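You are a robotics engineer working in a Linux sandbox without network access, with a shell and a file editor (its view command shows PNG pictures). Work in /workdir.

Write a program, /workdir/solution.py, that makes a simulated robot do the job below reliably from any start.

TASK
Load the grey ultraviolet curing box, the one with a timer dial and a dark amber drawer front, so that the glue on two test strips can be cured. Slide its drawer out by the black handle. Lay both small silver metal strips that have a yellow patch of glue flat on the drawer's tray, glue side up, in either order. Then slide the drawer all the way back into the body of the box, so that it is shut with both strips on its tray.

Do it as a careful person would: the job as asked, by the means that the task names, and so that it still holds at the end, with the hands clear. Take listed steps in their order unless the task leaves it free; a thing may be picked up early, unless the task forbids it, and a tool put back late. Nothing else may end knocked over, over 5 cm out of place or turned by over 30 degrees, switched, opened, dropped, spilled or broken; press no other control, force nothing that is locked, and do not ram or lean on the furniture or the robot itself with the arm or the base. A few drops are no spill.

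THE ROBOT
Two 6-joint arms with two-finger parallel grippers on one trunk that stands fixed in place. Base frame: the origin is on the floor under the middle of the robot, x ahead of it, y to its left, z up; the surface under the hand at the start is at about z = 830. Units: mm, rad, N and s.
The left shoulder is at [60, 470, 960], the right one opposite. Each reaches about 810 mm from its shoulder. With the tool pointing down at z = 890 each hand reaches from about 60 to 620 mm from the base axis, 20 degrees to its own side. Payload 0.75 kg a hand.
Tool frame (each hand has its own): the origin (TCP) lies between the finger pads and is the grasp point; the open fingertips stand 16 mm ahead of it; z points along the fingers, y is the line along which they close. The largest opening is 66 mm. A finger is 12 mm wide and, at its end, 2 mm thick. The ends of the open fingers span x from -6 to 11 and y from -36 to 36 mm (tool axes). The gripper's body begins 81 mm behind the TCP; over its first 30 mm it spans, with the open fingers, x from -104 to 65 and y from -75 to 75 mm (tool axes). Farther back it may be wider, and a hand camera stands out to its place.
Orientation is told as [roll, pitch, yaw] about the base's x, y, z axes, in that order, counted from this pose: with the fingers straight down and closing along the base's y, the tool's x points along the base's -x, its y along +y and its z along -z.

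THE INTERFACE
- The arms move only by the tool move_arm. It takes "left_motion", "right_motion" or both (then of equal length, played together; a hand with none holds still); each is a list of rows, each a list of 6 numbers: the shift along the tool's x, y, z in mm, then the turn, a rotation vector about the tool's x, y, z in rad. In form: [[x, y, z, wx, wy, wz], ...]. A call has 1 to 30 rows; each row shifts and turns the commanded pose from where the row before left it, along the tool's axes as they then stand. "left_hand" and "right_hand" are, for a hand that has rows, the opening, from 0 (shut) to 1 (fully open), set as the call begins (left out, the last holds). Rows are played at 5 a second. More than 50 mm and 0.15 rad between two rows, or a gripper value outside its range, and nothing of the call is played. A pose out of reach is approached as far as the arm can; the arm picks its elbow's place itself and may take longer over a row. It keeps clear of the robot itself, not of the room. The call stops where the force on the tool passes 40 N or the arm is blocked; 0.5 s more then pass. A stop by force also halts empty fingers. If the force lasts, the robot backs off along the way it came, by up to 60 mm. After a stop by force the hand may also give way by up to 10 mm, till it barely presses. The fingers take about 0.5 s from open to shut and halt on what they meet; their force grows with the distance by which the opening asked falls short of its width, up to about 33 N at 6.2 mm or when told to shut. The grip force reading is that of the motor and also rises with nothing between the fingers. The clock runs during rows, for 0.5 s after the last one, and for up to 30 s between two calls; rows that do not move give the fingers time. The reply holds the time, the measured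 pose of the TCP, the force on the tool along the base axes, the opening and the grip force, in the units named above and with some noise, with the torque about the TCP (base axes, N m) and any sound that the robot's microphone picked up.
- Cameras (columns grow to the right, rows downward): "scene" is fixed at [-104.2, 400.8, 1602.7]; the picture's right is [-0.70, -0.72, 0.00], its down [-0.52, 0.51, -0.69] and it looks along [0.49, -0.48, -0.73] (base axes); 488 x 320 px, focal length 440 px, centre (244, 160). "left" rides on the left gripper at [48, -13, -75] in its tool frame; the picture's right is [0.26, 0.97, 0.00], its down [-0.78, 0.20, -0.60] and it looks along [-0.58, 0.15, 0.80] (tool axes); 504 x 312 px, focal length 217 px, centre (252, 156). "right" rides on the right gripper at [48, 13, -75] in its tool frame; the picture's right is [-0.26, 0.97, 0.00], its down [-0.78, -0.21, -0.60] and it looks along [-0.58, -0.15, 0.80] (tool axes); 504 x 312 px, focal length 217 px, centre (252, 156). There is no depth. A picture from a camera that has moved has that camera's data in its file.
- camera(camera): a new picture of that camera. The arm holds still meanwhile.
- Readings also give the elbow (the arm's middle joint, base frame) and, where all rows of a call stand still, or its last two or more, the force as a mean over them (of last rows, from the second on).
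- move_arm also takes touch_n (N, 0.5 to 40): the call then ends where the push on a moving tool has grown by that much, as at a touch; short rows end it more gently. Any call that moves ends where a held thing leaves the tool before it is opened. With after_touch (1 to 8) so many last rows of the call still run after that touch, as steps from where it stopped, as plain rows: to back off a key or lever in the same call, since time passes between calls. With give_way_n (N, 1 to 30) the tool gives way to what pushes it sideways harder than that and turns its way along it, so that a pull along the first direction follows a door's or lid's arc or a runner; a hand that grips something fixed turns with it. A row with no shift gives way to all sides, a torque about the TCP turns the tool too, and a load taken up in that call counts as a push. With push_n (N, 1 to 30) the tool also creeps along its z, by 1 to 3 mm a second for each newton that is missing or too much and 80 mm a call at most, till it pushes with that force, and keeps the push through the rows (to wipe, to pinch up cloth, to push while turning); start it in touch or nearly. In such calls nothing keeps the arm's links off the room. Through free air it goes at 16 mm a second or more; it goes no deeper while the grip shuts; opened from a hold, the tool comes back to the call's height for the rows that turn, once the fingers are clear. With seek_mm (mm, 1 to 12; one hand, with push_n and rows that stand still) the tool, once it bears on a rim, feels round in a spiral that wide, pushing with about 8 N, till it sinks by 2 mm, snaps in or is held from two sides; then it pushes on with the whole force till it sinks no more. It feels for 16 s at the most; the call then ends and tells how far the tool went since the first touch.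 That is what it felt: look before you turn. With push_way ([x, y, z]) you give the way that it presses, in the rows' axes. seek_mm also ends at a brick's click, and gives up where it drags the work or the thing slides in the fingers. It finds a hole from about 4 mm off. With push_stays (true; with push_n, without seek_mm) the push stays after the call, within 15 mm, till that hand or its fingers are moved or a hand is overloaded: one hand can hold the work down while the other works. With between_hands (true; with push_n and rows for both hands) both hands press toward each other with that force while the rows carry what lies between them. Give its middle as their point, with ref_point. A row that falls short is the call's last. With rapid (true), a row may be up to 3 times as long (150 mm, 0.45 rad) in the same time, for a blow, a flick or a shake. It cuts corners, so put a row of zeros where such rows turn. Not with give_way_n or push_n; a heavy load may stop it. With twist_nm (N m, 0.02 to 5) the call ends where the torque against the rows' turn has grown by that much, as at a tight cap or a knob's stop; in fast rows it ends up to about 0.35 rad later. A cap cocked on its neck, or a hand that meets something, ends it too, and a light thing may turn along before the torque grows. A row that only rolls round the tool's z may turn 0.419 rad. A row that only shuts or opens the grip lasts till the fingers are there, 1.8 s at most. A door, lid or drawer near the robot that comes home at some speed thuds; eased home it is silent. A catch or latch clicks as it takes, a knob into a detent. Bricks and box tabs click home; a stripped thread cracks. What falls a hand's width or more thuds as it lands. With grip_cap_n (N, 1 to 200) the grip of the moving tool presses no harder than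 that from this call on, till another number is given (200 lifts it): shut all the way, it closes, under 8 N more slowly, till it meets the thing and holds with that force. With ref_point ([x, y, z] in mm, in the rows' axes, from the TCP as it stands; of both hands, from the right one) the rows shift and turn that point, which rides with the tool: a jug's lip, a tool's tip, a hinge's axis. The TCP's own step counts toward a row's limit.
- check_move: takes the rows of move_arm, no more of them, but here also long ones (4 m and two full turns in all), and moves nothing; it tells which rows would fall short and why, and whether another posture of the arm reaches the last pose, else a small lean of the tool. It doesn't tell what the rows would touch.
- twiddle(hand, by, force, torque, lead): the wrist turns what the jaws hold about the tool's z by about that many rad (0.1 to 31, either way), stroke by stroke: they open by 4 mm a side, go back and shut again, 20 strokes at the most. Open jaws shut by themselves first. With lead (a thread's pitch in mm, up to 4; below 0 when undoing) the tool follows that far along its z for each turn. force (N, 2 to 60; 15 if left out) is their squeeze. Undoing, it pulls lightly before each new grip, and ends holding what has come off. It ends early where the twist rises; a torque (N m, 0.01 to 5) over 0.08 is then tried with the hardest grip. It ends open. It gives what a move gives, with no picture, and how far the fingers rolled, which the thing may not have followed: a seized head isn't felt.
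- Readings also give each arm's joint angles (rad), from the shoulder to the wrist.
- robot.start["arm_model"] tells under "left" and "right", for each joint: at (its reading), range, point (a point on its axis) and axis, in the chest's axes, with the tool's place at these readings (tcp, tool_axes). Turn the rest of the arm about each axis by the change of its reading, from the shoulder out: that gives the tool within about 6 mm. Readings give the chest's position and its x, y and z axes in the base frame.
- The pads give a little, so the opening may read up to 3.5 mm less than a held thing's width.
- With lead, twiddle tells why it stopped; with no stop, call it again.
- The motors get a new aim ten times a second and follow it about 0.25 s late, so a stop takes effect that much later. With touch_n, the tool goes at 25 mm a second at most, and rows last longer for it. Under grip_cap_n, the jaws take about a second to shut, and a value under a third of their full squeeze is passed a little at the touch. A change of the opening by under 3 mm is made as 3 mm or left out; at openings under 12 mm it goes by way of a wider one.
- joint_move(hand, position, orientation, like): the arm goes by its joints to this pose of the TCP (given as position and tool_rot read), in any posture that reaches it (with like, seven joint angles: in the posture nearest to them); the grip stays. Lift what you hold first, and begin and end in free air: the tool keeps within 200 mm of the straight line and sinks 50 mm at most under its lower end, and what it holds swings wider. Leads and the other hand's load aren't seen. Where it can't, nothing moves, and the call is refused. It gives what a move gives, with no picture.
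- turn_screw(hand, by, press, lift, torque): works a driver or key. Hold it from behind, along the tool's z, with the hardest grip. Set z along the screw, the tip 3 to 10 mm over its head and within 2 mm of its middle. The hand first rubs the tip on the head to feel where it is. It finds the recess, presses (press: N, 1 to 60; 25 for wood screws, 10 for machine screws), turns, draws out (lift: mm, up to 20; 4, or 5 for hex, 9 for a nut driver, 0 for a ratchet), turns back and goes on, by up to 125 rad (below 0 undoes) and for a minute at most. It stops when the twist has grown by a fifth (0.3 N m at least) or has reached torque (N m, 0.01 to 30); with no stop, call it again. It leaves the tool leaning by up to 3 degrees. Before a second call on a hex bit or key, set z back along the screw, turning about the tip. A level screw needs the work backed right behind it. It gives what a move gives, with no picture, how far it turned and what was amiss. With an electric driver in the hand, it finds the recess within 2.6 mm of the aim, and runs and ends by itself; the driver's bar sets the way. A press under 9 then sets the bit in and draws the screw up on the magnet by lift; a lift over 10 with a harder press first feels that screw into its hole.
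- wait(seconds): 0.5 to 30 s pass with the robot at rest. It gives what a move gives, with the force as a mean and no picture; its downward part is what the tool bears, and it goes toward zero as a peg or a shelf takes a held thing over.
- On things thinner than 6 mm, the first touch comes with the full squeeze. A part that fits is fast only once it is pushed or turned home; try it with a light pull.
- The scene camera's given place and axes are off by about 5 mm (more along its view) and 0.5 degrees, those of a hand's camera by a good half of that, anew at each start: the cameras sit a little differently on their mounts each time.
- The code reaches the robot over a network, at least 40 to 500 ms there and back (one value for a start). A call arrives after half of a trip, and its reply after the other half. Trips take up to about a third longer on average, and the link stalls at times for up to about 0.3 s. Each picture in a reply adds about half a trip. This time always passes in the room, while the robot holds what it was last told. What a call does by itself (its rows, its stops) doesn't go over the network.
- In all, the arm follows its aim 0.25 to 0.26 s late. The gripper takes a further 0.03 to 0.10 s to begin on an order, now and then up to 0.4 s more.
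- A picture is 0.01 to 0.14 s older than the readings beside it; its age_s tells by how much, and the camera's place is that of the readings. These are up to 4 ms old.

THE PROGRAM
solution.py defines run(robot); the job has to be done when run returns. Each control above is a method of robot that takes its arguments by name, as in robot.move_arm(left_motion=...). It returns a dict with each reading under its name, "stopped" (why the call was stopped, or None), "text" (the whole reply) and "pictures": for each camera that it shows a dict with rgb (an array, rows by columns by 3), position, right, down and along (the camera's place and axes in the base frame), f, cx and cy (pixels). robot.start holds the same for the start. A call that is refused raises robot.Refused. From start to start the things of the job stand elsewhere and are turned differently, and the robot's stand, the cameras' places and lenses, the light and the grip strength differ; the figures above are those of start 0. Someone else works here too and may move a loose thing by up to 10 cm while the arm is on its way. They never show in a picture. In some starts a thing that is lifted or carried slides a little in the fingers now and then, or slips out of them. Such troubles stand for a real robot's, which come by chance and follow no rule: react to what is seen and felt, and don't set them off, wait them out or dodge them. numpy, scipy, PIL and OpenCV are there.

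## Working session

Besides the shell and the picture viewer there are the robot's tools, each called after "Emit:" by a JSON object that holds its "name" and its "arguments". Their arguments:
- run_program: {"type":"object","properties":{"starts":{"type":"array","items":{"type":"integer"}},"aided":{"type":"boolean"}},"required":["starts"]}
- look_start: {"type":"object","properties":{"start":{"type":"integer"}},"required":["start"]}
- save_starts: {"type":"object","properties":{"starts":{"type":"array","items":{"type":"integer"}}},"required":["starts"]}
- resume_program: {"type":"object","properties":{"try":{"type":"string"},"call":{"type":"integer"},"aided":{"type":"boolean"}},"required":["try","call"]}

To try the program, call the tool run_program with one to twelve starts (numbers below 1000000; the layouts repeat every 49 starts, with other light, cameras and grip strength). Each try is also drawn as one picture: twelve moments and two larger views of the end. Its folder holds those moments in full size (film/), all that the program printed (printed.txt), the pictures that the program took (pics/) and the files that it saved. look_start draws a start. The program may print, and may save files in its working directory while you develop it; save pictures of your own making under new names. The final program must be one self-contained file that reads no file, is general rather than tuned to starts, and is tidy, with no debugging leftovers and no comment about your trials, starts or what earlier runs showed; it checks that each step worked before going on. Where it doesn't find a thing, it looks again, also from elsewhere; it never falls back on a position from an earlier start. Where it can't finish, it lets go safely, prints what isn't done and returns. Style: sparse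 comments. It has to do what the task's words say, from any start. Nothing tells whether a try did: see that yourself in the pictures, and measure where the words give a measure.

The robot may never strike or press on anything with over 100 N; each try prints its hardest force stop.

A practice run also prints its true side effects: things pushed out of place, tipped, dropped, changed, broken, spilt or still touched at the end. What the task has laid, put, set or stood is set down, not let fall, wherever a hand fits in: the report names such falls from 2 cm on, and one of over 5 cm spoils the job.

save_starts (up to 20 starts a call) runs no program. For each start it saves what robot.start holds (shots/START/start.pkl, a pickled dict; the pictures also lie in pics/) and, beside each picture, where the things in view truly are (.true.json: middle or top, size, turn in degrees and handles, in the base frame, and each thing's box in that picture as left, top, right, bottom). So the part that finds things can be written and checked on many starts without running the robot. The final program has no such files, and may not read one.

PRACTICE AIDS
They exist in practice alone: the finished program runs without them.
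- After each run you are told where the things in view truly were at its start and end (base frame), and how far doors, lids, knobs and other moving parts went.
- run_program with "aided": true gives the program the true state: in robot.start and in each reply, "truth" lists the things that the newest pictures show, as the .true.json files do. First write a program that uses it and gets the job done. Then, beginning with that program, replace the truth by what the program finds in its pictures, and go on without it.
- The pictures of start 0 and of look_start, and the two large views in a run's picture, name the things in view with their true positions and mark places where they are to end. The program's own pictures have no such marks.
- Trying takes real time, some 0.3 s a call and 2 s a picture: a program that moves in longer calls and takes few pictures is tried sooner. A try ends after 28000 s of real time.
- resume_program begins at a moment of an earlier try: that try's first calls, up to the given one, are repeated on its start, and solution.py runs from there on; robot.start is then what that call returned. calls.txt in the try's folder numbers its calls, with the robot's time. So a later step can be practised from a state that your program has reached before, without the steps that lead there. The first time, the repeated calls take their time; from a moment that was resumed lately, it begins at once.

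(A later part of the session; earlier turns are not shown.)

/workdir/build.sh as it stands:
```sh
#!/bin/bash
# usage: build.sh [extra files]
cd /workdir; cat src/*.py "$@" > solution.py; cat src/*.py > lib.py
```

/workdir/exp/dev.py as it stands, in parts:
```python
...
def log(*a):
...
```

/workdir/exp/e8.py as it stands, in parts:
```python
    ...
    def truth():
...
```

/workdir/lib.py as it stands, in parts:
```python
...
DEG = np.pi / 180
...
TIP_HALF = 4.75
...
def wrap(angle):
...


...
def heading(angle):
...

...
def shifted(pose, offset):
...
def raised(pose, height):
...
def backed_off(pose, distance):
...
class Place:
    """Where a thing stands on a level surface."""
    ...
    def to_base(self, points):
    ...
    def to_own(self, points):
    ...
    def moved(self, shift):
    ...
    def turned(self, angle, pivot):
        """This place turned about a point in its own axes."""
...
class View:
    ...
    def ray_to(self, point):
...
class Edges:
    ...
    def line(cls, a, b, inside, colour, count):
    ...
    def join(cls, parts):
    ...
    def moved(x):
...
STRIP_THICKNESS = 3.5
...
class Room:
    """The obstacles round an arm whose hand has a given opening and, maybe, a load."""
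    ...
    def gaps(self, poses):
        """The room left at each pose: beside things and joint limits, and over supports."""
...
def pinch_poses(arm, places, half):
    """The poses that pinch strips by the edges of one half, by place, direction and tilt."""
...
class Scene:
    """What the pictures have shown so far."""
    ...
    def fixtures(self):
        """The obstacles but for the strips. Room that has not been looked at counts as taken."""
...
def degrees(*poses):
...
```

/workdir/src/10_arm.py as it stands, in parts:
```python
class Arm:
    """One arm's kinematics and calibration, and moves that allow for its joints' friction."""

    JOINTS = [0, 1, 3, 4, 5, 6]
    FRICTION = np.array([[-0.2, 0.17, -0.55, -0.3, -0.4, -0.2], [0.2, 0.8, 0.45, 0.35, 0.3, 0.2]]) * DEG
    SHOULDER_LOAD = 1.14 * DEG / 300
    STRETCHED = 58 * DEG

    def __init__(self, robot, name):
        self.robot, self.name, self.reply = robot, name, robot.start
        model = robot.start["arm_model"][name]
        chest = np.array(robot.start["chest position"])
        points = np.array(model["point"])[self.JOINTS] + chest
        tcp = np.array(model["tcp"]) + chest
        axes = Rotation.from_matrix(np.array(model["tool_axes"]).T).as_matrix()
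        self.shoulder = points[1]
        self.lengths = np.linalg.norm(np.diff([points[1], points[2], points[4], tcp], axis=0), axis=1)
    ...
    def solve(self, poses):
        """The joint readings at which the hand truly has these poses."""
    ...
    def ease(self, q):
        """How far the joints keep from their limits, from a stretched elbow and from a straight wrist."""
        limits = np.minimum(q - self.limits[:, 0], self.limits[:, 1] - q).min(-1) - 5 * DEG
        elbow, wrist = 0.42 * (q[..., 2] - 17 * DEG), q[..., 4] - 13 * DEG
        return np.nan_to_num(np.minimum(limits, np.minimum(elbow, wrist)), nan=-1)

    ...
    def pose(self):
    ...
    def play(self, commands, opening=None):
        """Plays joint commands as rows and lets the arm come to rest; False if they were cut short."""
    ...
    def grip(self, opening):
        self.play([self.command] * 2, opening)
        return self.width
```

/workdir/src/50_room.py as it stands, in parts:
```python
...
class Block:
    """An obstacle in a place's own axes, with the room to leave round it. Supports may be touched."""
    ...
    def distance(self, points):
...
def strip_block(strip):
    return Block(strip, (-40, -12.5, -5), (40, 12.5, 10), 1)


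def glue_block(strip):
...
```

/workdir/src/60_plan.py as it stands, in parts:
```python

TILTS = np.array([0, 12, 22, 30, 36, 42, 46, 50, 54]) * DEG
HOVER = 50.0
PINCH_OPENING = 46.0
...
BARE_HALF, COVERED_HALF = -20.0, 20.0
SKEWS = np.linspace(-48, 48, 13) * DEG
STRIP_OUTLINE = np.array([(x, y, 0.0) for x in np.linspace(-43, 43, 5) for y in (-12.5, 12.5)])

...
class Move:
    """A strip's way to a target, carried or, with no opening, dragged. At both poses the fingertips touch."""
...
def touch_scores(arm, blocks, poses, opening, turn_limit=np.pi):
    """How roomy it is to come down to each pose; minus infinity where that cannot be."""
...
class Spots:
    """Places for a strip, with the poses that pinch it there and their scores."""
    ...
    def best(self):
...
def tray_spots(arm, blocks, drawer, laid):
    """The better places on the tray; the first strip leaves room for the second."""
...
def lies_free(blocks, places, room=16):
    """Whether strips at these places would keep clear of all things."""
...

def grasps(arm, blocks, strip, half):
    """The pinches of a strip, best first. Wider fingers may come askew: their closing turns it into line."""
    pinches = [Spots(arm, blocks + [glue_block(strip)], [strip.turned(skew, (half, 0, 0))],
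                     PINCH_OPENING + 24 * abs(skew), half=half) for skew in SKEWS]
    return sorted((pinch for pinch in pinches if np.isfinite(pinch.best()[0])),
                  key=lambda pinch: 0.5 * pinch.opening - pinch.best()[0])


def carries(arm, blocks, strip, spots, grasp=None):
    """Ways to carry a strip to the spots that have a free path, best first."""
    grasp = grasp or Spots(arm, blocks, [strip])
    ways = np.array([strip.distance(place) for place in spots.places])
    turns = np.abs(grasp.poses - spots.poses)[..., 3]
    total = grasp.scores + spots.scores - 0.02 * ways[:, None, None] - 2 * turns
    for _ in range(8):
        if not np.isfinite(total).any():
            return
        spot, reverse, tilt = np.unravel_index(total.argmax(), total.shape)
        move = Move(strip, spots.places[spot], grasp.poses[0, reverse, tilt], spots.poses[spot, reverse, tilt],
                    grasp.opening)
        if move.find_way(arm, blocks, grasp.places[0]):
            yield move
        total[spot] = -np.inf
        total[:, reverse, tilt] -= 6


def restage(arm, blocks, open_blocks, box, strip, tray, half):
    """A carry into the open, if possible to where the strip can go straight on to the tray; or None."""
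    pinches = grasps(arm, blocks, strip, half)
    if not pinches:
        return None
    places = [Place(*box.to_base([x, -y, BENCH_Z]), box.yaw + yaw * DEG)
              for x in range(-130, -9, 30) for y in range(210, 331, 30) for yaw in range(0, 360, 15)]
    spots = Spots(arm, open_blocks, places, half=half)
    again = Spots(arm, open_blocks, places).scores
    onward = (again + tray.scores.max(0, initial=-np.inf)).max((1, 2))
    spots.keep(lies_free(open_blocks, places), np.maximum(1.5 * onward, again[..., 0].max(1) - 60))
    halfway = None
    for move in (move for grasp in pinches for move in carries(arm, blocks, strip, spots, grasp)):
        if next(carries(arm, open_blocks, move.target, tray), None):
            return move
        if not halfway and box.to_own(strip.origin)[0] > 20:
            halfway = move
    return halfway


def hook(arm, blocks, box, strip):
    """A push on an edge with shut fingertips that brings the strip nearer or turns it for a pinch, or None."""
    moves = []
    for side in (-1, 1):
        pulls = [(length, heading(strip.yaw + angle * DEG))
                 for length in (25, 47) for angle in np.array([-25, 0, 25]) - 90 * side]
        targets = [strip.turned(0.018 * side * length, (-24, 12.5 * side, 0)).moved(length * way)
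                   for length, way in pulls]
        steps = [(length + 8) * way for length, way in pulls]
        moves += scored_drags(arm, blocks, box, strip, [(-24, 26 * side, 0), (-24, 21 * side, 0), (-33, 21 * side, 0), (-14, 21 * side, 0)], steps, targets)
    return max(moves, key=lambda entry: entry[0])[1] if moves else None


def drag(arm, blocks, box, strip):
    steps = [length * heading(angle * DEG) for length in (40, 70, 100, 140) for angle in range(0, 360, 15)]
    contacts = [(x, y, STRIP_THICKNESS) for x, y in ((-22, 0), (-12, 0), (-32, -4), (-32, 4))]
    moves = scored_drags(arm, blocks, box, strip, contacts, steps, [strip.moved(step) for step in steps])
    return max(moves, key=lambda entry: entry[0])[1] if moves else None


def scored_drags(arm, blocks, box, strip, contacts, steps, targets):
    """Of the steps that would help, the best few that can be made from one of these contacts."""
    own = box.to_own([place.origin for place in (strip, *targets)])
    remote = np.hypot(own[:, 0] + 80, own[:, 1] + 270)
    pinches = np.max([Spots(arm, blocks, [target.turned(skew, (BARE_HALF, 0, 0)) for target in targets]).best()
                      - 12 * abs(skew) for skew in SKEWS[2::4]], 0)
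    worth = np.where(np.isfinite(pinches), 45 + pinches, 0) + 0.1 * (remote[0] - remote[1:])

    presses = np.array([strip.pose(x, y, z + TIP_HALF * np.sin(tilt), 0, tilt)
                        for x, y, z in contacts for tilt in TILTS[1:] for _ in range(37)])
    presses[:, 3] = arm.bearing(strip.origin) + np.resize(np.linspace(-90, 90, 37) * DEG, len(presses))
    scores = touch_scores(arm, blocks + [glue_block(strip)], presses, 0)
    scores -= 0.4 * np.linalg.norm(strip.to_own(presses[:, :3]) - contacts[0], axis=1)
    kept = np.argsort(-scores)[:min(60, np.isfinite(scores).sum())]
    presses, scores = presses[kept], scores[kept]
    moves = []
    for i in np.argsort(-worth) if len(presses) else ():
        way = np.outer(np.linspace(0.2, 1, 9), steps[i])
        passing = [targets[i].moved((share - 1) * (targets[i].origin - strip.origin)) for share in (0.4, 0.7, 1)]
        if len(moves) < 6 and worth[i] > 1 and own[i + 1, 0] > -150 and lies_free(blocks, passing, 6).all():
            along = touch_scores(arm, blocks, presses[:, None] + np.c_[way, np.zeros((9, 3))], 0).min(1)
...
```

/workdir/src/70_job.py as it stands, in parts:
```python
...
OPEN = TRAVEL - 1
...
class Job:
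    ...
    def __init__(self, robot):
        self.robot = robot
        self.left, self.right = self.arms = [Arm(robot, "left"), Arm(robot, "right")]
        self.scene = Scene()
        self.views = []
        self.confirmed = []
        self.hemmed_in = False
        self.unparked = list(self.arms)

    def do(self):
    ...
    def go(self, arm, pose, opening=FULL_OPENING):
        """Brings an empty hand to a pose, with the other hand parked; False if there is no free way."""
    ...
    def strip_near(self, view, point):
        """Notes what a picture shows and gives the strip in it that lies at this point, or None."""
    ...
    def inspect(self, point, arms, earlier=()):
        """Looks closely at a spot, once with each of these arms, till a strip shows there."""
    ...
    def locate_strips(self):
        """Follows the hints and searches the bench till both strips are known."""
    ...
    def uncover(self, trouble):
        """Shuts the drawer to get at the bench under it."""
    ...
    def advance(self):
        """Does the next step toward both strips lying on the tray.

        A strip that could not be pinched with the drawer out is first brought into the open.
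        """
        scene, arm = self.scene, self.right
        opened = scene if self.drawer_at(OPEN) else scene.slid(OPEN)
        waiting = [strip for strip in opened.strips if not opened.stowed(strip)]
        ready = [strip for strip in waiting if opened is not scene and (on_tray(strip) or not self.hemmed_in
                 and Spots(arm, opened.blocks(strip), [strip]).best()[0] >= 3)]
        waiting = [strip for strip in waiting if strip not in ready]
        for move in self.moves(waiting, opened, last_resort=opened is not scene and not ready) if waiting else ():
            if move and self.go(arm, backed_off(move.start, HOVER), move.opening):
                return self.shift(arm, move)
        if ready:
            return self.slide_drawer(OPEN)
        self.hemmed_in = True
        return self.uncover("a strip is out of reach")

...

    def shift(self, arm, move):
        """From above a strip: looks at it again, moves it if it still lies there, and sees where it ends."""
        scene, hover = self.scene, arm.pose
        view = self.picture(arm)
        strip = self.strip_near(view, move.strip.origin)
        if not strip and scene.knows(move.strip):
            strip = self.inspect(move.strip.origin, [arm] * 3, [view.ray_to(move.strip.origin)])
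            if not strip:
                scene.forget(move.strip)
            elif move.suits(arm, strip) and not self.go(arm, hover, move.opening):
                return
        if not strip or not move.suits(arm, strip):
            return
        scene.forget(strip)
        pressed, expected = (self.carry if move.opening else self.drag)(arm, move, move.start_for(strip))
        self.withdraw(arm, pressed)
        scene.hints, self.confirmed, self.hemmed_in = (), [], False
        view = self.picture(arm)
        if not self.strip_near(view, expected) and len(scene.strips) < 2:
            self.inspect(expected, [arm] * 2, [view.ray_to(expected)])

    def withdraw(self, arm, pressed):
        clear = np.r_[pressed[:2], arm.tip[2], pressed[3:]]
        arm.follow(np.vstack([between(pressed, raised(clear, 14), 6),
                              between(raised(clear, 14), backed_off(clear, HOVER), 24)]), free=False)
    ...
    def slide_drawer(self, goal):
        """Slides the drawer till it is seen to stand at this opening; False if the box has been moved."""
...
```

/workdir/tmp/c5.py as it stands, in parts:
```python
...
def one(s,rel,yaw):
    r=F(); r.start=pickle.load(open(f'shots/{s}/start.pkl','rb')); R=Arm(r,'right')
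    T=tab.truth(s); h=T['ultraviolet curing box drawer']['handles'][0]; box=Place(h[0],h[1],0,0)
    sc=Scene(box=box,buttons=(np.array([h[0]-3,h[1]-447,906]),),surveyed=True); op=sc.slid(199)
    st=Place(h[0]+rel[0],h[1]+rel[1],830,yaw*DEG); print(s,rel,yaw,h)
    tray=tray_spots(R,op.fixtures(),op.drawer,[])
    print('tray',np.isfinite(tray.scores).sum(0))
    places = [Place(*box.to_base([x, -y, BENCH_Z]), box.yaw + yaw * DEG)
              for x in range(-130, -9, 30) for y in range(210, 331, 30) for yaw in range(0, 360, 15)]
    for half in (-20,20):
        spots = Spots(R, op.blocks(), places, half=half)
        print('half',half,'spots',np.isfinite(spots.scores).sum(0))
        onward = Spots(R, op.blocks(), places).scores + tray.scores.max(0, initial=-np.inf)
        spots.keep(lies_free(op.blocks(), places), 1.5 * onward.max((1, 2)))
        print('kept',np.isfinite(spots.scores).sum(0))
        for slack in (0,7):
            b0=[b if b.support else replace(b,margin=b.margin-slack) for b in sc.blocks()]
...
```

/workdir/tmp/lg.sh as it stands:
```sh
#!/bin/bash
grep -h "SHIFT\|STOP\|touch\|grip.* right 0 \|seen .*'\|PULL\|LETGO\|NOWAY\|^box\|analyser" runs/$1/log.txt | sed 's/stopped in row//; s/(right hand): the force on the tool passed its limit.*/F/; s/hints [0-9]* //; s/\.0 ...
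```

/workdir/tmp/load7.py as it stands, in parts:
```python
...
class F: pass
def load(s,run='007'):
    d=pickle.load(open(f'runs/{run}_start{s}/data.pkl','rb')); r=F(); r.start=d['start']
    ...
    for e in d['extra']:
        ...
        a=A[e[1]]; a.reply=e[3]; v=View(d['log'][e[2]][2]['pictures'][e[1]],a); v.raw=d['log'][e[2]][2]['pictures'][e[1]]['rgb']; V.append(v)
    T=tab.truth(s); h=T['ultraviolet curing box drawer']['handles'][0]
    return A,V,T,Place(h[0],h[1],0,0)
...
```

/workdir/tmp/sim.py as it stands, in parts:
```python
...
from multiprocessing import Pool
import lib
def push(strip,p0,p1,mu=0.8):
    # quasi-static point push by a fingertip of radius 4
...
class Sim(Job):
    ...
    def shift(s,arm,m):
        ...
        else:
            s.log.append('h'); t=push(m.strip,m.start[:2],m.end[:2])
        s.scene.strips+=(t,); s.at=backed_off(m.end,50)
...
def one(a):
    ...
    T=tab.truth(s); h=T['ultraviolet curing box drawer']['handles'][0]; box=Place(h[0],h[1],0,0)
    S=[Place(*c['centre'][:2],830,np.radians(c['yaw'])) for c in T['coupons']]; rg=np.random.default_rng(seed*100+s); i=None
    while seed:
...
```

```bash
cd /workdir && cp -r src tmp/src_ctx5a && python - <<'EOF'
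p='src/60_plan.py'; s=open(p).read()
s=s.replace("TILTS = np.array([0, 12, 22, 30, 36, 42, 46, 50, 54]) * DEG","TILTS = np.array([0, 12, 22, 30, 36, 42, 46, 50, 54, 56]) * DEG")
s=s.replace("SKEWS = np.linspace(-48, 48, 13) * DEG\n","SLIGHT_SKEWS = np.arange(-32, 33, 8) * DEG\nSTRONG_SKEWS = np.array([-46, -39, 39, 46]) * DEG\n")
a=s.index('def grasps('); b=s.index('def carries(')
s=s[:a]+'''def grasps(arm, blocks, strip, half, skews):
    """The pinches of a strip, best first. Wider fingers may come askew: their closing turns it into line."""
    pinches = []
    for skew in skews:
        along = half - np.sign(half) * 8 * abs(skew)
        pinches.append(Spots(arm, blocks + [glue_block(strip)], [strip.turned(skew, (along, 0, 0))],
                             PINCH_OPENING + 24 * abs(skew), half=along))
    return sorted((pinch for pinch in pinches if np.isfinite(pinch.best()[0])),
                  key=lambda pinch: 0.6 * pinch.opening - pinch.best()[0])


'''+s[b:]
s=s.replace('def restage(arm, blocks, open_blocks, box, strip, tray, half):','def restage(arm, blocks, open_blocks, box, strip, tray, half, skews):')
s=s.replace('pinches = grasps(arm, blocks, strip, half)\n','pinches = grasps(arm, blocks, strip, half, skews)\n')
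a=s.index('def hook(')
s=s[:a]+'''def hook(arm, blocks, box, strip):
    """A drag with shut fingertips hooked over an edge of the bare half, or None."""
    options = []
    for side in (-1, 1):
        outward = strip.yaw + side * np.pi / 2
        contacts = [(x, y * side, 0) for x, y in ((-22, 22), (-14, 22), (-32, 22), (-32, 19))]
        steps = [-length * heading(outward + angle * DEG) for length in (30, 50, 75, 100)
                 for angle in (-30, -15, 0, 15, 30)]
        options += drags(arm, blocks, box, strip, contacts, outward + np.arange(-55, 56, 5) * DEG, steps)
    return max(options, key=lambda option: option[0], default=(0, None))[1]


def press(arm, blocks, box, strip):
    """A drag with shut fingertips pressed on top of the bare half, or None."""
    contacts = [(x, y, STRIP_THICKNESS) for x, y in ((-22, 0), (-12, 0), (-32, -4), (-32, 4))]
    steps = [length * heading(angle * DEG) for length in (40, 70, 100) for angle in range(0, 360, 15)]
    options = drags(arm, blocks, box, strip, contacts, np.arange(0, 360, 5) * DEG, steps)
    return max(options, key=lambda option: option[0], default=(0, None))[1]


def drags(arm, blocks, box, strip, contacts, azimuths, steps):
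    """The best few of these steps, with their scores, that make a strip easier to pinch and can be made."""
    targets = [strip.moved(step) for step in steps]
    own = box.to_own([place.origin for place in (strip, *targets)])
    remote = np.hypot(own[:, 0] + 80, own[:, 1] + 270)
    pinches = np.max([Spots(arm, blocks, [target.turned(skew, (BARE_HALF, 0, 0)) for target in targets]).best()
                      - 16 * abs(skew) for skew in SLIGHT_SKEWS[::2]], 0)
    worth = np.where(np.isfinite(pinches), 45 + pinches, 0) + 0.1 * (remote[0] - remote[1:])

    bearing = arm.bearing(strip.origin)
    starts = np.array([np.r_[strip.to_base([x, y, z + TIP_HALF * np.sin(tilt)]), bearing + turn, tilt, 0]
                       for x, y, z in contacts for tilt in TILTS[3:] for turn in wrap(azimuths - bearing)])
    scores = touch_scores(arm, blocks + [glue_block(strip)], starts, 0, 100 * DEG)
    scores -= 0.3 * np.linalg.norm(strip.to_own(starts[:, :3]) - contacts[0], axis=1)
    kept = np.argsort(-scores)[:min(60, np.isfinite(scores).sum())]
    starts, scores = starts[kept], scores[kept]
    options = []
    for i in np.argsort(-worth) if len(starts) else ():
        way = np.outer(np.linspace(0.2, 1, 9), steps[i])
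        if (len(options) < 6 and worth[i] > 1 and own[i + 1, 0] > -150
                and lies_free(blocks, [strip.moved(shift) for shift in way], 6).all()):
            along = touch_scores(arm, blocks, starts[:, None] + np.c_[way, np.zeros((9, 3))], 0).min(1)
            k = np.argmax(scores + along)
            if np.isfinite(along[k]):
                move = Move(strip, targets[i], starts[k], shifted(starts[k], steps[i]))
                options.append((worth[i] + scores[k] + along[k], move))
    return options
'''
open(p,'w').write(s)

p='src/10_arm.py'; s=open(p).read()
s=s.replace('''        limits = np.minimum(q - self.limits[:, 0], self.limits[:, 1] - q).min(-1) - 5 * DEG
''','''        limits = (np.minimum(q - self.limits[:, 0], self.limits[:, 1] - q) - self.LIMIT_MARGINS).min(-1)
''')
s=s.replace('''    STRETCHED = 58 * DEG
''','''    STRETCHED = 58 * DEG
    LIMIT_MARGINS = np.array([5, 2, 5, 5, 5, 5]) * DEG
''')
s=s.replace('''        self.play([self.command] * 2, opening)
        return self.width''','''        """Sets the opening, once more if a stop halts the fingers, and gives the width reached."""
        if not self.play([self.command] * 2, opening):
            self.play([self.command] * 2, opening)
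        return self.width''')
open(p,'w').write(s)

p='src/50_room.py'; s=open(p).read()
s=s.replace("return Block(strip, (-40, -12.5, -5), (40, 12.5, 10), 1)","return Block(strip, (-40, -12.5, -5), (40, 12.5, 10), 3)")
open(p,'w').write(s)

p='src/70_job.py'; s=open(p).read()
a=s.index('        for move in self.moves('); b=s.index('    def shift(')
s=s[:a]+'''        moves = self.moves(waiting, opened, last_resort=opened is not scene and not ready) if waiting else ()
        for move in itertools.islice(filter(None, moves), self.failures, None):
            if self.go(arm, backed_off(move.start, HOVER), move.opening):
                return self.shift(arm, move)
        self.failures = 0
        if ready:
            return self.slide_drawer(OPEN)
        self.hemmed_in = True
        return self.uncover("a strip is out of reach")

    def moves(self, strips, opened, last_resort):
        """Moves that would help, the surest first; then with less room to spare."""
        scene, arm = self.scene, self.right
        tray = tray_spots(arm, opened.fixtures(), opened.drawer, list(filter(opened.stowed, opened.strips)))

        def cases(*slacks):
            for slack, strip in itertools.product(slacks, strips):
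                yield strip, [block if block.support else replace(block, margin=max(block.margin - slack, 0))
                              for block in scene.blocks(strip)]

        def into_the_open(strip, blocks, half, skews):
            return restage(arm, blocks, opened.blocks(strip), scene.box, strip, tray, half, skews)

        for slack in (0, 4, 7):
            for strip, blocks in cases(slack) if scene is opened else ():
                yield from itertools.islice(carries(arm, blocks, strip, tray), 2)
            for strip, blocks in cases(slack):
                yield into_the_open(strip, blocks, BARE_HALF, SLIGHT_SKEWS)
            for strip, blocks in cases(slack):
                yield hook(arm, blocks, scene.box, strip)
                yield into_the_open(strip, blocks, COVERED_HALF, SLIGHT_SKEWS[2:-2])
        for strip, blocks in cases(0, 4, 7):
            yield into_the_open(strip, blocks, BARE_HALF, STRONG_SKEWS)
            yield into_the_open(strip, blocks, COVERED_HALF, SLIGHT_SKEWS)
        for strip, blocks in cases(0, 4, 7) if last_resort else ():
            yield press(arm, blocks, scene.box, strip)

'''+s[b:]
s=s.replace('''        if not self.strip_near(view, expected) and len(scene.strips) < 2:
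            self.inspect(expected, [arm] * 2, [view.ray_to(expected)])
''','''        if not self.strip_near(view, expected) and len(scene.strips) < 2:
            self.inspect(expected, [arm] * 2, [view.ray_to(expected)])
        self.locate_strips()
        stayed = any(strip.distance(seen) < 12 and abs(wrap(strip.yaw - seen.yaw)) < 10 * DEG for seen in scene.strips)
        self.failures = self.failures + 1 if stayed else 0
''')
s=s.replace('''        self.hemmed_in = False
        self.unparked''','''        self.hemmed_in = False
        self.failures = 0
        self.unparked''')
open(p,'w').write(s)

p='tmp/sim.py'; s=open(p).read()
s=s.replace("s.log.append('h'); t=push(m.strip,m.start[:2],m.end[:2])","s.log.append('h%.0f'%m.strip.distance(t))")
s=s.replace("rg=np.random.default_rng(seed*100+s); i=None","rg=np.random.default_rng(seed*100+s); i=None; OUT=float(os.environ.get('OUT',0)); S=[p.moved(OUT*heading(np.arctan2(p.y+470,p.x-60))) for p in S]")
s=s.replace("import lib\n","import lib,os\n")
open(p,'w').write(s)
EOF
./build.sh exp/dev.py && time OUT=10 OMP_NUM_THREADS=1 python tmp/sim.py 0 4 6 39 43 27 24 3 9 28 48 0 30 44 36
```

```text
4/0 560,200 h50 k32 O T k8 T 6s
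6/0 560,200 k24 O T r T 5s
39/0 460,150 k16 O T S reach FAIL (227,-205,175|751) 10s
43/0 560,100 G0 O T r T 10s
27/0 560,150 r h30 h75 k32 O T T 8s
24/0 510,100 h30 h100 k32 O T T 8s
3/0 460,100 h100 h100 k32 O T T 10s
9/0 510,150 h50 k32 O T r T 8s
28/0 510,150 h100 k8 O T T 5s
48/0 410,150 h100 k32 O T T 8s
0/0 460,150 r h100 r O T T 10s
30/0 460,150 k32 O T T 6s
44/0 560,200 r O T T 4s
36/0 510,200 O T T 2s
13 of 14
real	0m50.842s
user	1m32.464s
sys	0m6.544s
```

```bash
cd /workdir && cat > tmp/c8.py <<'EOF'
from load7 import *
s=int(sys.argv[1]); rel=[float(a) for a in sys.argv[2:5]]
r=F(); r.start=pickle.load(open(f'shots/{s}/start.pkl','rb')); R=Arm(r,'right')
T=tab.truth(s); h=T['ultraviolet curing box drawer']['handles'][0]; box=Place(h[0],h[1],0,0)
sc=Scene(box=box,buttons=(np.array([h[0]-3,h[1]-447,906]),),surveyed=True); st=Place(h[0]+rel[0],h[1]+rel[1],830,rel[2]*DEG)
b=sc.blocks(); print('bearing',np.degrees(R.bearing(st.origin)))
def rep(P,op):
    out=[]
    for stage in (raised(P,7),raised(P,18),backed_off(P,50)):
        q=R.solve(stage[None]); e=1.5*R.ease(q)[0]/DEG
        rm=Room(R,b,op); be,_=rm.gaps(stage[None]); _,ov=Room(R,[glue_block(st)],op).gaps(stage[None]); out.append('%3.0f %3.0f %3.0f'%(e,be[0],min(ov[0],99)))
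    return ' | '.join(out)
for half in (-20,20):
  for skew in (-46,-39,-32,-24,24,32,39,46):
    along=half-np.sign(half)*8*abs(skew*DEG); PP=pinch_poses(R,[st.turned(skew*DEG,(along,0,0))],along)[0]
    for rv in (0,1):
      for t in (6,7,8):
        P=PP[rv,t]
        if R.ease(R.solve(raised(P,7)))>-2*DEG: print('half',half,'skew',skew,'az %.0f tilt %.0f:'%tuple(np.degrees(P[3:5])),rep(P,46+24*abs(skew*DEG)))
for side in (-1,1):
  for c in ((-22,22),(-14,22)):
    for az in range(-10,71,10):
      for t in (50,54):
        P=st.pose(c[0],c[1]*side,TIP_HALF*np.sin(t*DEG),0,t*DEG); P[3]=az*DEG
        if R.ease(R.solve(raised(P,7)))>-2*DEG and abs(wrap(P[3]-st.yaw-side*np.pi/2))<70*DEG: print('hook',side,c,az,t,rep(P,0))
EOF
OMP_NUM_THREADS=1 python tmp/c8.py 39 227 -205 175
```

```text
bearing 33.49565187722461
half -20 skew 32 az 27 tilt 54:  -2  -8   6 |  -0  -8  13 |   7   7  16
half -20 skew 39 az 34 tilt 54:  -0  -1   4 |   1  -1  12 |   5   5  16
half -20 skew 46 az 41 tilt 54:  -1 -17   3 |   0 -15  10 |   9  -8  16
half 20 skew 24 az 19 tilt 46:   0 -23   9 |  -0 -23  12 |  15 -12  28
half 20 skew 24 az 19 tilt 50:   6 -21   9 |   6 -21  11 |  19  -9  27
half 20 skew 24 az 19 tilt 54:  10 -20   9 |  10 -20  11 |  14  -6  26
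half 20 skew 32 az 27 tilt 46:   3 -15   7 |   3 -15  12 |  17   1  28
half 20 skew 32 az 27 tilt 50:   9 -13   7 |   8 -13  12 |  12   4  27
half 20 skew 32 az 27 tilt 54:  11 -11   7 |  12 -11  12 |   2   2  27
half 20 skew 39 az 34 tilt 46:   4  -9   6 |   3  -9  12 |  17  11  29
half 20 skew 39 az 34 tilt 50:   9  -6   5 |   9  -6  12 |   9   9  28
half 20 skew 39 az 34 tilt 54:   8  -4   5 |  10  -4  12 |  -3  -3  27
half 20 skew 46 az 41 tilt 46:   2  -2   5 |   2  -2  11 |  17  17  29
half 20 skew 46 az 41 tilt 50:   8   1   4 |   8   1  11 |  12  12  28
half 20 skew 46 az 41 tilt 54:  11   2   4 |  12   4  11 |   2   2  27
```

```bash
cd /workdir && sed -i 's/yield into_the_open(strip, blocks, COVERED_HALF, SLIGHT_SKEWS)$/yield into_the_open(strip, blocks, COVERED_HALF, np.r_[SLIGHT_SKEWS, STRONG_SKEWS])/' src/70_job.py && ./build.sh exp/dev.py && time OUT=10 OMP_NUM_THREADS=1 python tmp/sim.py 0; time OUT=-10 OMP_NUM_THREADS=1 python tmp/sim.py 0
```

```text
49 of 49
35/0 460,200 O T S r r r r r r r r r r r FAIL (-130,-300,75|458) 42s
48 of 49
real	2m25.192s
user	4m27.326s
sys	0m15.285s

real	2m25.689s
user	4m34.162s
sys	0m12.510s
```

Emit:
{"name": "run_program", "arguments": {"starts": [27,24,3,4], "aided": true}}

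```text
start 27: the program ran to its end; ended at 328 s after 168 calls; force stops 5, the hardest at 40 N; side effects: none; picture: runs/024_start27/film.png
truly, at the start (base frame, mm): ultraviolet curing box drawer middle [687.0, 150.0, 867.0], slid to 0.0 (shut 0.0, open 200.0); glued coupon middle [565.0, -47.0, 834.0], turned 166.0 degrees; glued coupon middle [716.0, -103.0, 835.0], turned -38.0 degrees; ultraviolet curing box start button middle [597.0, 200.0, 978.0], slid to -0.0 (shut 0.0, open 3.0); ultraviolet curing box power button middle [597.0, 265.0, 978.0], slid to -0.0 (shut 0.0, open 3.0); ultraviolet curing box timer dial middle [590.0, 50.0, 1002.0], turned to 0.0 degrees (shut 0.0, open 160.0); moisture analyser power button middle [565.0, -300.0, 903.0], slid to -0.0 (shut 0.0, open 3.0); ultraviolet curing box middle [750.0, 150.0, 945.0], turned -90.0 degrees; sheet mould middle [577.0, 510.0, 841.0], turned -90.0 degrees
truly, at the end (base frame, mm): ultraviolet curing box drawer middle [687.0, 150.0, 867.0], slid to 0.0 (shut 0.0, open 200.0); moisture analyser power button middle [565.0, -300.0, 903.0], slid to -0.0 (shut 0.0, open 3.0); moisture analyser start button middle [565.0, -400.0, 903.0], slid to -0.0 (shut 0.0, open 3.0); sheet mould middle [577.0, 510.0, 841.0], turned -90.0 degrees; mould top plate middle [646.0, 510.0, 853.0], turned -90.0 degrees; ultraviolet curing box start button middle [597.0, 200.0, 978.0], slid to -0.0 (shut 0.0, open 3.0); moisture analyser lid middle [698.0, -350.0, 964.0], turned to -0.0 degrees (shut 0.0, open 85.0); sheet mould middle [577.0, 710.0, 841.0], turned -90.0 degrees
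truly, parts that move: ultraviolet curing box drawer slides from 0 (shut) to 200 (open) mm: 0 at the start, 0 to 200 on the way, 0 at the end; ultraviolet curing box start button slides from 0 (shut) to 3 (open) mm: -0 at the start, -0 to -0 on the way, -0 at the end; ultraviolet curing box power button slides from 0 (shut) to 3 (open) mm: -0 at the start, -0 to -0 on the way, -0 at the end; ultraviolet curing box timer dial turns from 0 (shut) to 160 (open) degrees: 0 at the start, 0 to 0 on the way, 0 at the end; moisture analyser power button slides from 0 (shut) to 3 (open) mm: -0 at the start, -0 to -0 on the way, -0 at the end; moisture analyser lid turns from 0 (shut) to 85 (open) degrees: -0 at the start, -0 to -0 on the way, -0 at the end; moisture analyser start button slides from 0 (shut) to 3 (open) mm: -0 at the start, -0 to -0 on the way, -0 at the end; sixth compounding bench drawer slides from 0 (shut) to 360 (open) mm: 0 at the start, 0 to 0 on the way, 0 at the end
Done: the drawer is shut with both strips on its tray.
i k8 i i i i k32 i (1) O (198) T T i (194) S (1) | calls 168 pics 32 cpu 10 F F F F F

start 24: the program ran to its end; ended at 352 s after 183 calls; force stops 0; side effects: none; picture: runs/024_start24/film.png
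truly, at the start (base frame, mm): ultraviolet curing box drawer middle [637.0, 100.0, 867.0], slid to 0.0 (shut 0.0, open 200.0); glued coupon middle [533.0, -199.0, 834.0], turned 16.0 degrees; glued coupon middle [701.0, -110.0, 835.0], turned -40.0 degrees; ultraviolet curing box timer dial middle [540.0, 0.0, 1002.0], turned to 0.0 degrees (shut 0.0, open 160.0); ultraviolet curing box start button middle [547.0, 150.0, 978.0], slid to -0.0 (shut 0.0, open 3.0); ultraviolet curing box power button middle [547.0, 215.0, 978.0], slid to -0.0 (shut 0.0, open 3.0); moisture analyser lid middle [648.0, -400.0, 964.0], turned to -0.0 degrees (shut 0.0, open 85.0); ultraviolet curing box middle [700.0, 100.0, 945.0], turned -90.0 degrees
truly, at the end (base frame, mm): ultraviolet curing box drawer middle [637.0, 100.0, 867.0], slid to 0.0 (shut 0.0, open 200.0); moisture analyser power button middle [515.0, -350.0, 903.0], slid to -0.0 (shut 0.0, open 3.0); moisture analyser start button middle [515.0, -450.0, 903.0], slid to -0.0 (shut 0.0, open 3.0); sheet mould middle [527.0, 460.0, 841.0], turned -90.0 degrees; mould top plate middle [596.0, 460.0, 853.0], turned -90.0 degrees; sheet mould middle [527.0, 660.0, 841.0], turned -90.0 degrees; mould top plate middle [596.0, 660.0, 853.0], turned -90.0 degrees; moisture analyser lid middle [648.0, -400.0, 964.0], turned to -0.0 degrees (shut 0.0, open 85.0); ultraviolet curing box timer dial middle [540.0, 0.0, 1002.0], turned to 0.0 degrees (shut 0.0, open 160.0); ultraviolet curing box start button middle [548.0, 150.0, 978.0], slid to -0.0 (shut 0.0, open 3.0)
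truly, parts that move: ultraviolet curing box drawer slides from 0 (shut) to 200 (open) mm: 0 at the start, 0 to 200 on the way, 0 at the end; ultraviolet curing box timer dial turns from 0 (shut) to 160 (open) degrees: 0 at the start, 0 to 0 on the way, 0 at the end; ultraviolet curing box start button slides from 0 (shut) to 3 (open) mm: -0 at the start, -0 to -0 on the way, -0 at the end; ultraviolet curing box power button slides from 0 (shut) to 3 (open) mm: -0 at the start, -0 to -0 on the way, -0 at the end; moisture analyser lid turns from 0 (shut) to 85 (open) degrees: -0 at the start, -0 to -0 on the way, -0 at the end; sixth compounding bench drawer slides from 0 (shut) to 360 (open) mm: 0 at the start, 0 to 0 on the way, 0 at the end; moisture analyser power button slides from 0 (shut) to 3 (open) mm: -0 at the start, -0 to -0 on the way, -0 at the end; hot press pump lever turns from 0 (shut) to 28 (open) degrees: -0 at the start, -0 to -0 on the way, -0 at the end
Done: the drawer is shut with both strips on its tray.
i i h h i k24 i (1) O (199) i T h T i (198) S (1) | calls 183 pics 33 cpu 16

start 3: the program ran to its end; ended at 273 s after 128 calls; force stops 0; side effects: none; picture: runs/024_start3/film.png
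truly, at the start (base frame, mm): ultraviolet curing box drawer middle [587.0, 100.0, 867.0], slid to 0.0 (shut 0.0, open 200.0); glued coupon middle [607.0, -124.0, 834.0], turned 132.0 degrees; glued coupon middle [697.0, -151.0, 835.0], turned 90.0 degrees; ultraviolet curing box start button middle [497.0, 150.0, 978.0], slid to -0.0 (shut 0.0, open 3.0); ultraviolet curing box power button middle [497.0, 215.0, 978.0], slid to -0.0 (shut 0.0, open 3.0); ultraviolet curing box timer dial middle [490.0, 0.0, 1002.0], turned to 0.0 degrees (shut 0.0, open 160.0); moisture analyser power button middle [465.0, -350.0, 903.0], slid to -0.0 (shut 0.0, open 3.0); ultraviolet curing box middle [650.0, 100.0, 945.0], turned -90.0 degrees; moisture analyser lid middle [598.0, -400.0, 964.0], turned to -0.0 degrees (shut 0.0, open 85.0); sheet mould middle [477.0, 460.0, 841.0], turned -90.0 degrees; mould top plate middle [546.0, 460.0, 853.0], turned -90.0 degrees; moisture analyser middle [600.0, -400.0, 905.0], turned -90.0 degrees
truly, at the end (base frame, mm): ultraviolet curing box drawer middle [587.0, 100.0, 867.0], slid to 0.0 (shut 0.0, open 200.0); moisture analyser power button middle [465.0, -350.0, 903.0], slid to -0.0 (shut 0.0, open 3.0); moisture analyser start button middle [465.0, -450.0, 903.0], slid to -0.0 (shut 0.0, open 3.0); sheet mould middle [477.0, 460.0, 841.0], turned -90.0 degrees; mould top plate middle [546.0, 460.0, 853.0], turned -90.0 degrees; moisture analyser lid middle [598.0, -400.0, 964.0], turned to -0.0 degrees (shut 0.0, open 85.0); sheet mould middle [477.0, 660.0, 841.0], turned -90.0 degrees; mould top plate middle [546.0, 660.0, 853.0], turned -90.0 degrees; ultraviolet curing box timer dial middle [490.0, 0.0, 1002.0],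 turned to 0.0 degrees (shut 0.0, open 160.0); hot press pump lever middle [513.0, 845.0, 1073.0], turned to -0.0 degrees (shut 0.0, open 28.0); moisture analyser middle [600.0, -400.0, 905.0], turned -90.0 degrees; ultraviolet curing box start button middle [498.0, 150.0, 978.0], slid to -0.0 (shut 0.0, open 3.0)
truly, parts that move: ultraviolet curing box drawer slides from 0 (shut) to 200 (open) mm: 0 at the start, 0 to 200 on the way, 0 at the end; ultraviolet curing box start button slides from 0 (shut) to 3 (open) mm: -0 at the start, -0 to -0 on the way, -0 at the end; ultraviolet curing box power button slides from 0 (shut) to 3 (open) mm: -0 at the start, -0 to -0 on the way, -0 at the end; ultraviolet curing box timer dial turns from 0 (shut) to 160 (open) degrees: 0 at the start, 0 to 0 on the way, 0 at the end; moisture analyser power button slides from 0 (shut) to 3 (open) mm: -0 at the start, -0 to -0 on the way, -0 at the end; moisture analyser lid turns from 0 (shut) to 85 (open) degrees: -0 at the start, -0 to -0 on the way, -0 at the end; hot press pump lever turns from 0 (shut) to 28 (open) degrees: -0 at the start, -0 to -0 on the way, -0 at the end; moisture analyser start button slides from 0 (shut) to 3 (open) mm: -0 at the start, -0 to -0 on the way, -0 at the end
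Done: the drawer is shut with both strips on its tray.
i i h h (1) O (198) T T (198) S (1) | calls 128 pics 20 cpu 11

start 4: the program ran to its end; ended at 260 s after 147 calls; force stops 0; side effects: none; picture: runs/024_start4/film.png
truly, at the start (base frame, mm): ultraviolet curing box drawer middle [687.0, 200.0, 867.0], slid to 0.0 (shut 0.0, open 200.0); glued coupon middle [533.0, -91.0, 834.0], turned 54.0 degrees; glued coupon middle [636.0, -124.0, 835.0], turned 53.0 degrees; ultraviolet curing box start button middle [597.0, 250.0, 978.0], slid to -0.0 (shut 0.0, open 3.0); ultraviolet curing box power button middle [597.0, 315.0, 978.0], slid to -0.0 (shut 0.0, open 3.0); ultraviolet curing box timer dial middle [590.0, 100.0, 1002.0], turned to 0.0 degrees (shut 0.0, open 160.0); moisture analyser power button middle [565.0, -250.0, 903.0], slid to -0.0 (shut 0.0, open 3.0); ultraviolet curing box middle [750.0, 200.0, 945.0], turned -90.0 degrees; moisture analyser start button middle [565.0, -350.0, 903.0], slid to -0.0 (shut 0.0, open 3.0)
truly, at the end (base frame, mm): ultraviolet curing box drawer middle [687.0, 200.0, 867.0], slid to 0.0 (shut 0.0, open 200.0); moisture analyser start button middle [565.0, -350.0, 903.0], slid to -0.0 (shut 0.0, open 3.0); moisture analyser power button middle [565.0, -250.0, 903.0], slid to -0.0 (shut 0.0, open 3.0); sheet mould middle [577.0, 560.0, 841.0], turned -90.0 degrees; ultraviolet curing box start button middle [597.0, 250.0, 978.0], slid to -0.0 (shut 0.0, open 3.0); mould top plate middle [646.0, 560.0, 853.0], turned -90.0 degrees; moisture analyser lid middle [698.0, -300.0, 964.0], turned to -0.0 degrees (shut 0.0, open 85.0)
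truly, parts that move: ultraviolet curing box drawer slides from 0 (shut) to 200 (open) mm: 0 at the start, 0 to 200 on the way, 0 at the end; ultraviolet curing box start button slides from 0 (shut) to 3 (open) mm: -0 at the start, -0 to -0 on the way, -0 at the end; ultraviolet curing box power button slides from 0 (shut) to 3 (open) mm: -0 at the start, -0 to -0 on the way, -0 at the end; ultraviolet curing box timer dial turns from 0 (shut) to 160 (open) degrees: 0 at the start, 0 to 0 on the way, 0 at the end; moisture analyser power button slides from 0 (shut) to 3 (open) mm: -0 at the start, -0 to -0 on the way, -0 at the end; moisture analyser start button slides from 0 (shut) to 3 (open) mm: -0 at the start, -0 to -0 on the way, -0 at the end; moisture analyser lid turns from 0 (shut) to 85 (open) degrees: -0 at the start, -0 to -0 on the way, -0 at the end; sixth compounding bench drawer slides from 0 (shut) to 360 (open) mm: 0 at the start, 0 to 0 on the way, 0 at the end
Done: the drawer is shut with both strips on its tray.
i h k32 (1) O (200) T k16 i T i (195) S (1) | calls 147 pics 23 cpu 10
```

```bash
cd /workdir && tmp/lg.sh 024_start27 70 | grep -v "^box\|analyser"; grep drawer runs/024_start27/log.txt runs/024_start4/log.txt; tmp/lg.sh 024_start4 70 | tail -22
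```

```text
  seen 10 ['(573 -45 830 166)'] 
  seen 12 ['(573 -45 830 167)'] 
  seen 18 ['(724 -97 830 -38)'] [([565, -47, 834], 166), ([716, -103, 835], -38)]
SHIFT 19 open49 (573 -45 830 167) -> (559 -118 830 -179) [597 -50 834 -5 54 0] [584 -117 834 1 54 0] 2
  seen 20 ['(578 -51 830 166)'] [([565, -47, 834], 166), ([716, -103, 835], -38)]
  touch 25 aim 3 [-0.3 -0.5  3.9] [-0.9, 0.9, 6.6]
  grip 26 right 0 23.9
  touch 35 aim 1 [0.2 0.6 4.6] [-1.9, -0.7, 8.2]
  seen 39 ['(561 -119 830 -176)'] [([548, -115, 834], -176), ([716, -103, 835], -38)]
SHIFT 40 open0 (724 -97 830 -38) -> (696 -108 830 -38) [710 -62 834 27 54 0] [682 -74 834 27 54 0] 0
  seen 44 ['(635 -96 830 -38)'] [([548, -115, 834], -176), ([629, -101, 835], -39)]
  seen 46 ['(636 -99 830 -39)'] [([548, -115, 834], -176), ([629, -101, 835], -39)]
  seen 48 ['(640 -103 830 -39)'] [([548, -115, 834], -176), ([629, -101, 835], -39)]
  seen 50 ['(640 -103 830 -40)'] [([548, -115, 834], -176), ([629, -101, 835], -39)]
  seen 52 ['(634 -96 830 -38)'] [([548, -115, 834], -176), ([629, -101, 835], -39)]
  seen 56 ['(552 -108 830 -175)'] [([548, -115, 834], -176), ([629, -101, 835], -39)]
SHIFT 57 open59 (634 -96 830 -38) -> (500 -179 830 1) [626 -87 834 -6 50 0] [484 -179 834 1 50 0] 3
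  seen 58 ['(558 -120 830 -175)'] [([548, -115, 834], -176), ([629, -101, 835], -39)]
  seen 61 ['(635 -94 830 -38)'] [([548, -115, 834], -176), ([629, -101, 835], -39)]
  touch 68 aim 3 [0.4 1.  4.5] [-13.7, -13.1, 7.8]
  grip 69 right 0 23.9
  touch 78 aim 1 [-0.3  0.2  3.8] [-2.2, -2.7, 8.5]
  seen 85 ['(507 -167 830 4)'] [([548, -115, 834], -176), ([502, -173, 835], 2)]
PULL 94 199 200
SHIFT 99 open46 (558 -120 830 -175) -> (537 82 862 -129) [584 -118 834 5 50 0] [553 102 866 51 50 0] 3
  seen 100 ['(561 -119 830 -176)'] [([548, -115, 834], -176), ([502, -173, 835], 2)]
  touch 106 aim 1 [-0.1  0.1  3.7] [-8.1, -4.6, 10.3]
  grip 107 right 0 23.9
  STOP 111  3 F
  STOP 112  3 F
  STOP 113  3 F
  STOP 114  3 F
  STOP 118  3 F
  touch 122 aim 3 [-0.4  1.   7. ] [-10.9, -13.8, 3.6]
  seen 126 ['(535 83 862 -130)'] [([523, 81, 866], -132), ([502, -173, 835], 2)]
SHIFT 128 open46 (507 -167 830 4) -> (457 81 862 101) [491 -168 833 4 42 0] [460 65 865 101 42 0] 3
  seen 129 ['(513 -177 830 3)'] [([523, 81, 866], -132), ([502, -173, 835], 2)]
  touch 136 aim 1 [-0.5  0.3  3.9] [-3.8, -0.4, 10.2]
  grip 137 right 0 23.9
  touch 146 aim 1 [2.4 1.6 9.9] [-11.9, -10.7, 6]
  seen 150 ['(457 102 862 101)'] [([526, 81, 866], -131), ([453, 80, 867], 101)]
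  seen 156 ['(456 79 862 101)', '(530 82 862 -129)'] [([526, 81, 866], -131), ([453, 80, 867], 101)]
PULL 164 0 0
runs/024_start27/log.txt: drawer 0.9 [0.0]
runs/024_start27/log.txt: drawer 198.3 [200.0]
runs/024_start27/log.txt: drawer 194.1 [196.3]
runs/024_start27/log.txt: drawer 0.6 [0.0]
runs/024_start4/log.txt: drawer 1.2 [0.0]
runs/024_start4/log.txt: drawer 199.9 [200.0]
runs/024_start4/log.txt: drawer 195.0 [195.3]
runs/024_start4/log.txt: drawer 1.2 [0.0]
  seen 50 ['(456 -70 830 18)', '(520 -78 830 72)'] [([521, -80, 834], 71), ([459, -71, 835], 16)]
PULL 60 199 200
SHIFT 65 open46 (456 -70 830 18) -> (464 125 862 91) [441 -74 833 18 46 0] [464 109 865 91 46 0] 3
  seen 66 ['(460 -71 830 17)'] [([521, -80, 834], 71), ([459, -71, 835], 16)]
  touch 72 aim 1 [-0.7  1.3  5.7] [-3.4, -4, 10.8]
  grip 73 right 0 24
  touch 82 aim 1 [1.9 0.8 6. ] [-2, -3.6, 5.4]
  seen 86 ['(470 135 862 92)'] [([521, -80, 834], 71), ([473, 122, 867], 90)]
SHIFT 88 open53 (520 -78 830 72) -> (491 -69 830 16) [515 -94 831 56 12 0] [473 -74 831 16 12 0] 2
  seen 89 ['(517 -78 830 72)'] [([521, -80, 834], 71), ([473, 122, 867], 90)]
  touch 93 aim 5 [ 0.6 -1.2  5.4] [-14.5, -11.5, 6.4]
  grip 94 right 0 24
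  touch 102 aim 1 [0.3 1.5 3.9] [8.1, 8.6, 10.9]
  seen 106 ['(490 -67 830 16)'] [([495, -69, 834], 14), ([473, 122, 867], 90)]
SHIFT 107 open46 (490 -67 830 16) -> (536 126 862 61) [476 -71 834 16 50 0] [528 113 866 61 50 0] 3
  seen 111 ['(488 -65 830 16)'] [([495, -69, 834], 14), ([473, 122, 867], 90)]
  touch 118 aim 1 [-0.8  2.   6. ] [-4, -4.2, 11.5]
  grip 119 right 0 24
  touch 127 aim 3 [-0.5  1.4  4.2] [-11.4, -13.7, 0.4]
  seen 131 ['(471 131 862 92)'] [([543, 132, 866], 59), ([474, 122, 867], 90)]
  seen 134 ['(536 134 862 58)'] [([543, 132, 866], 59), ([474, 122, 867], 90)]
PULL 143 0 0
```

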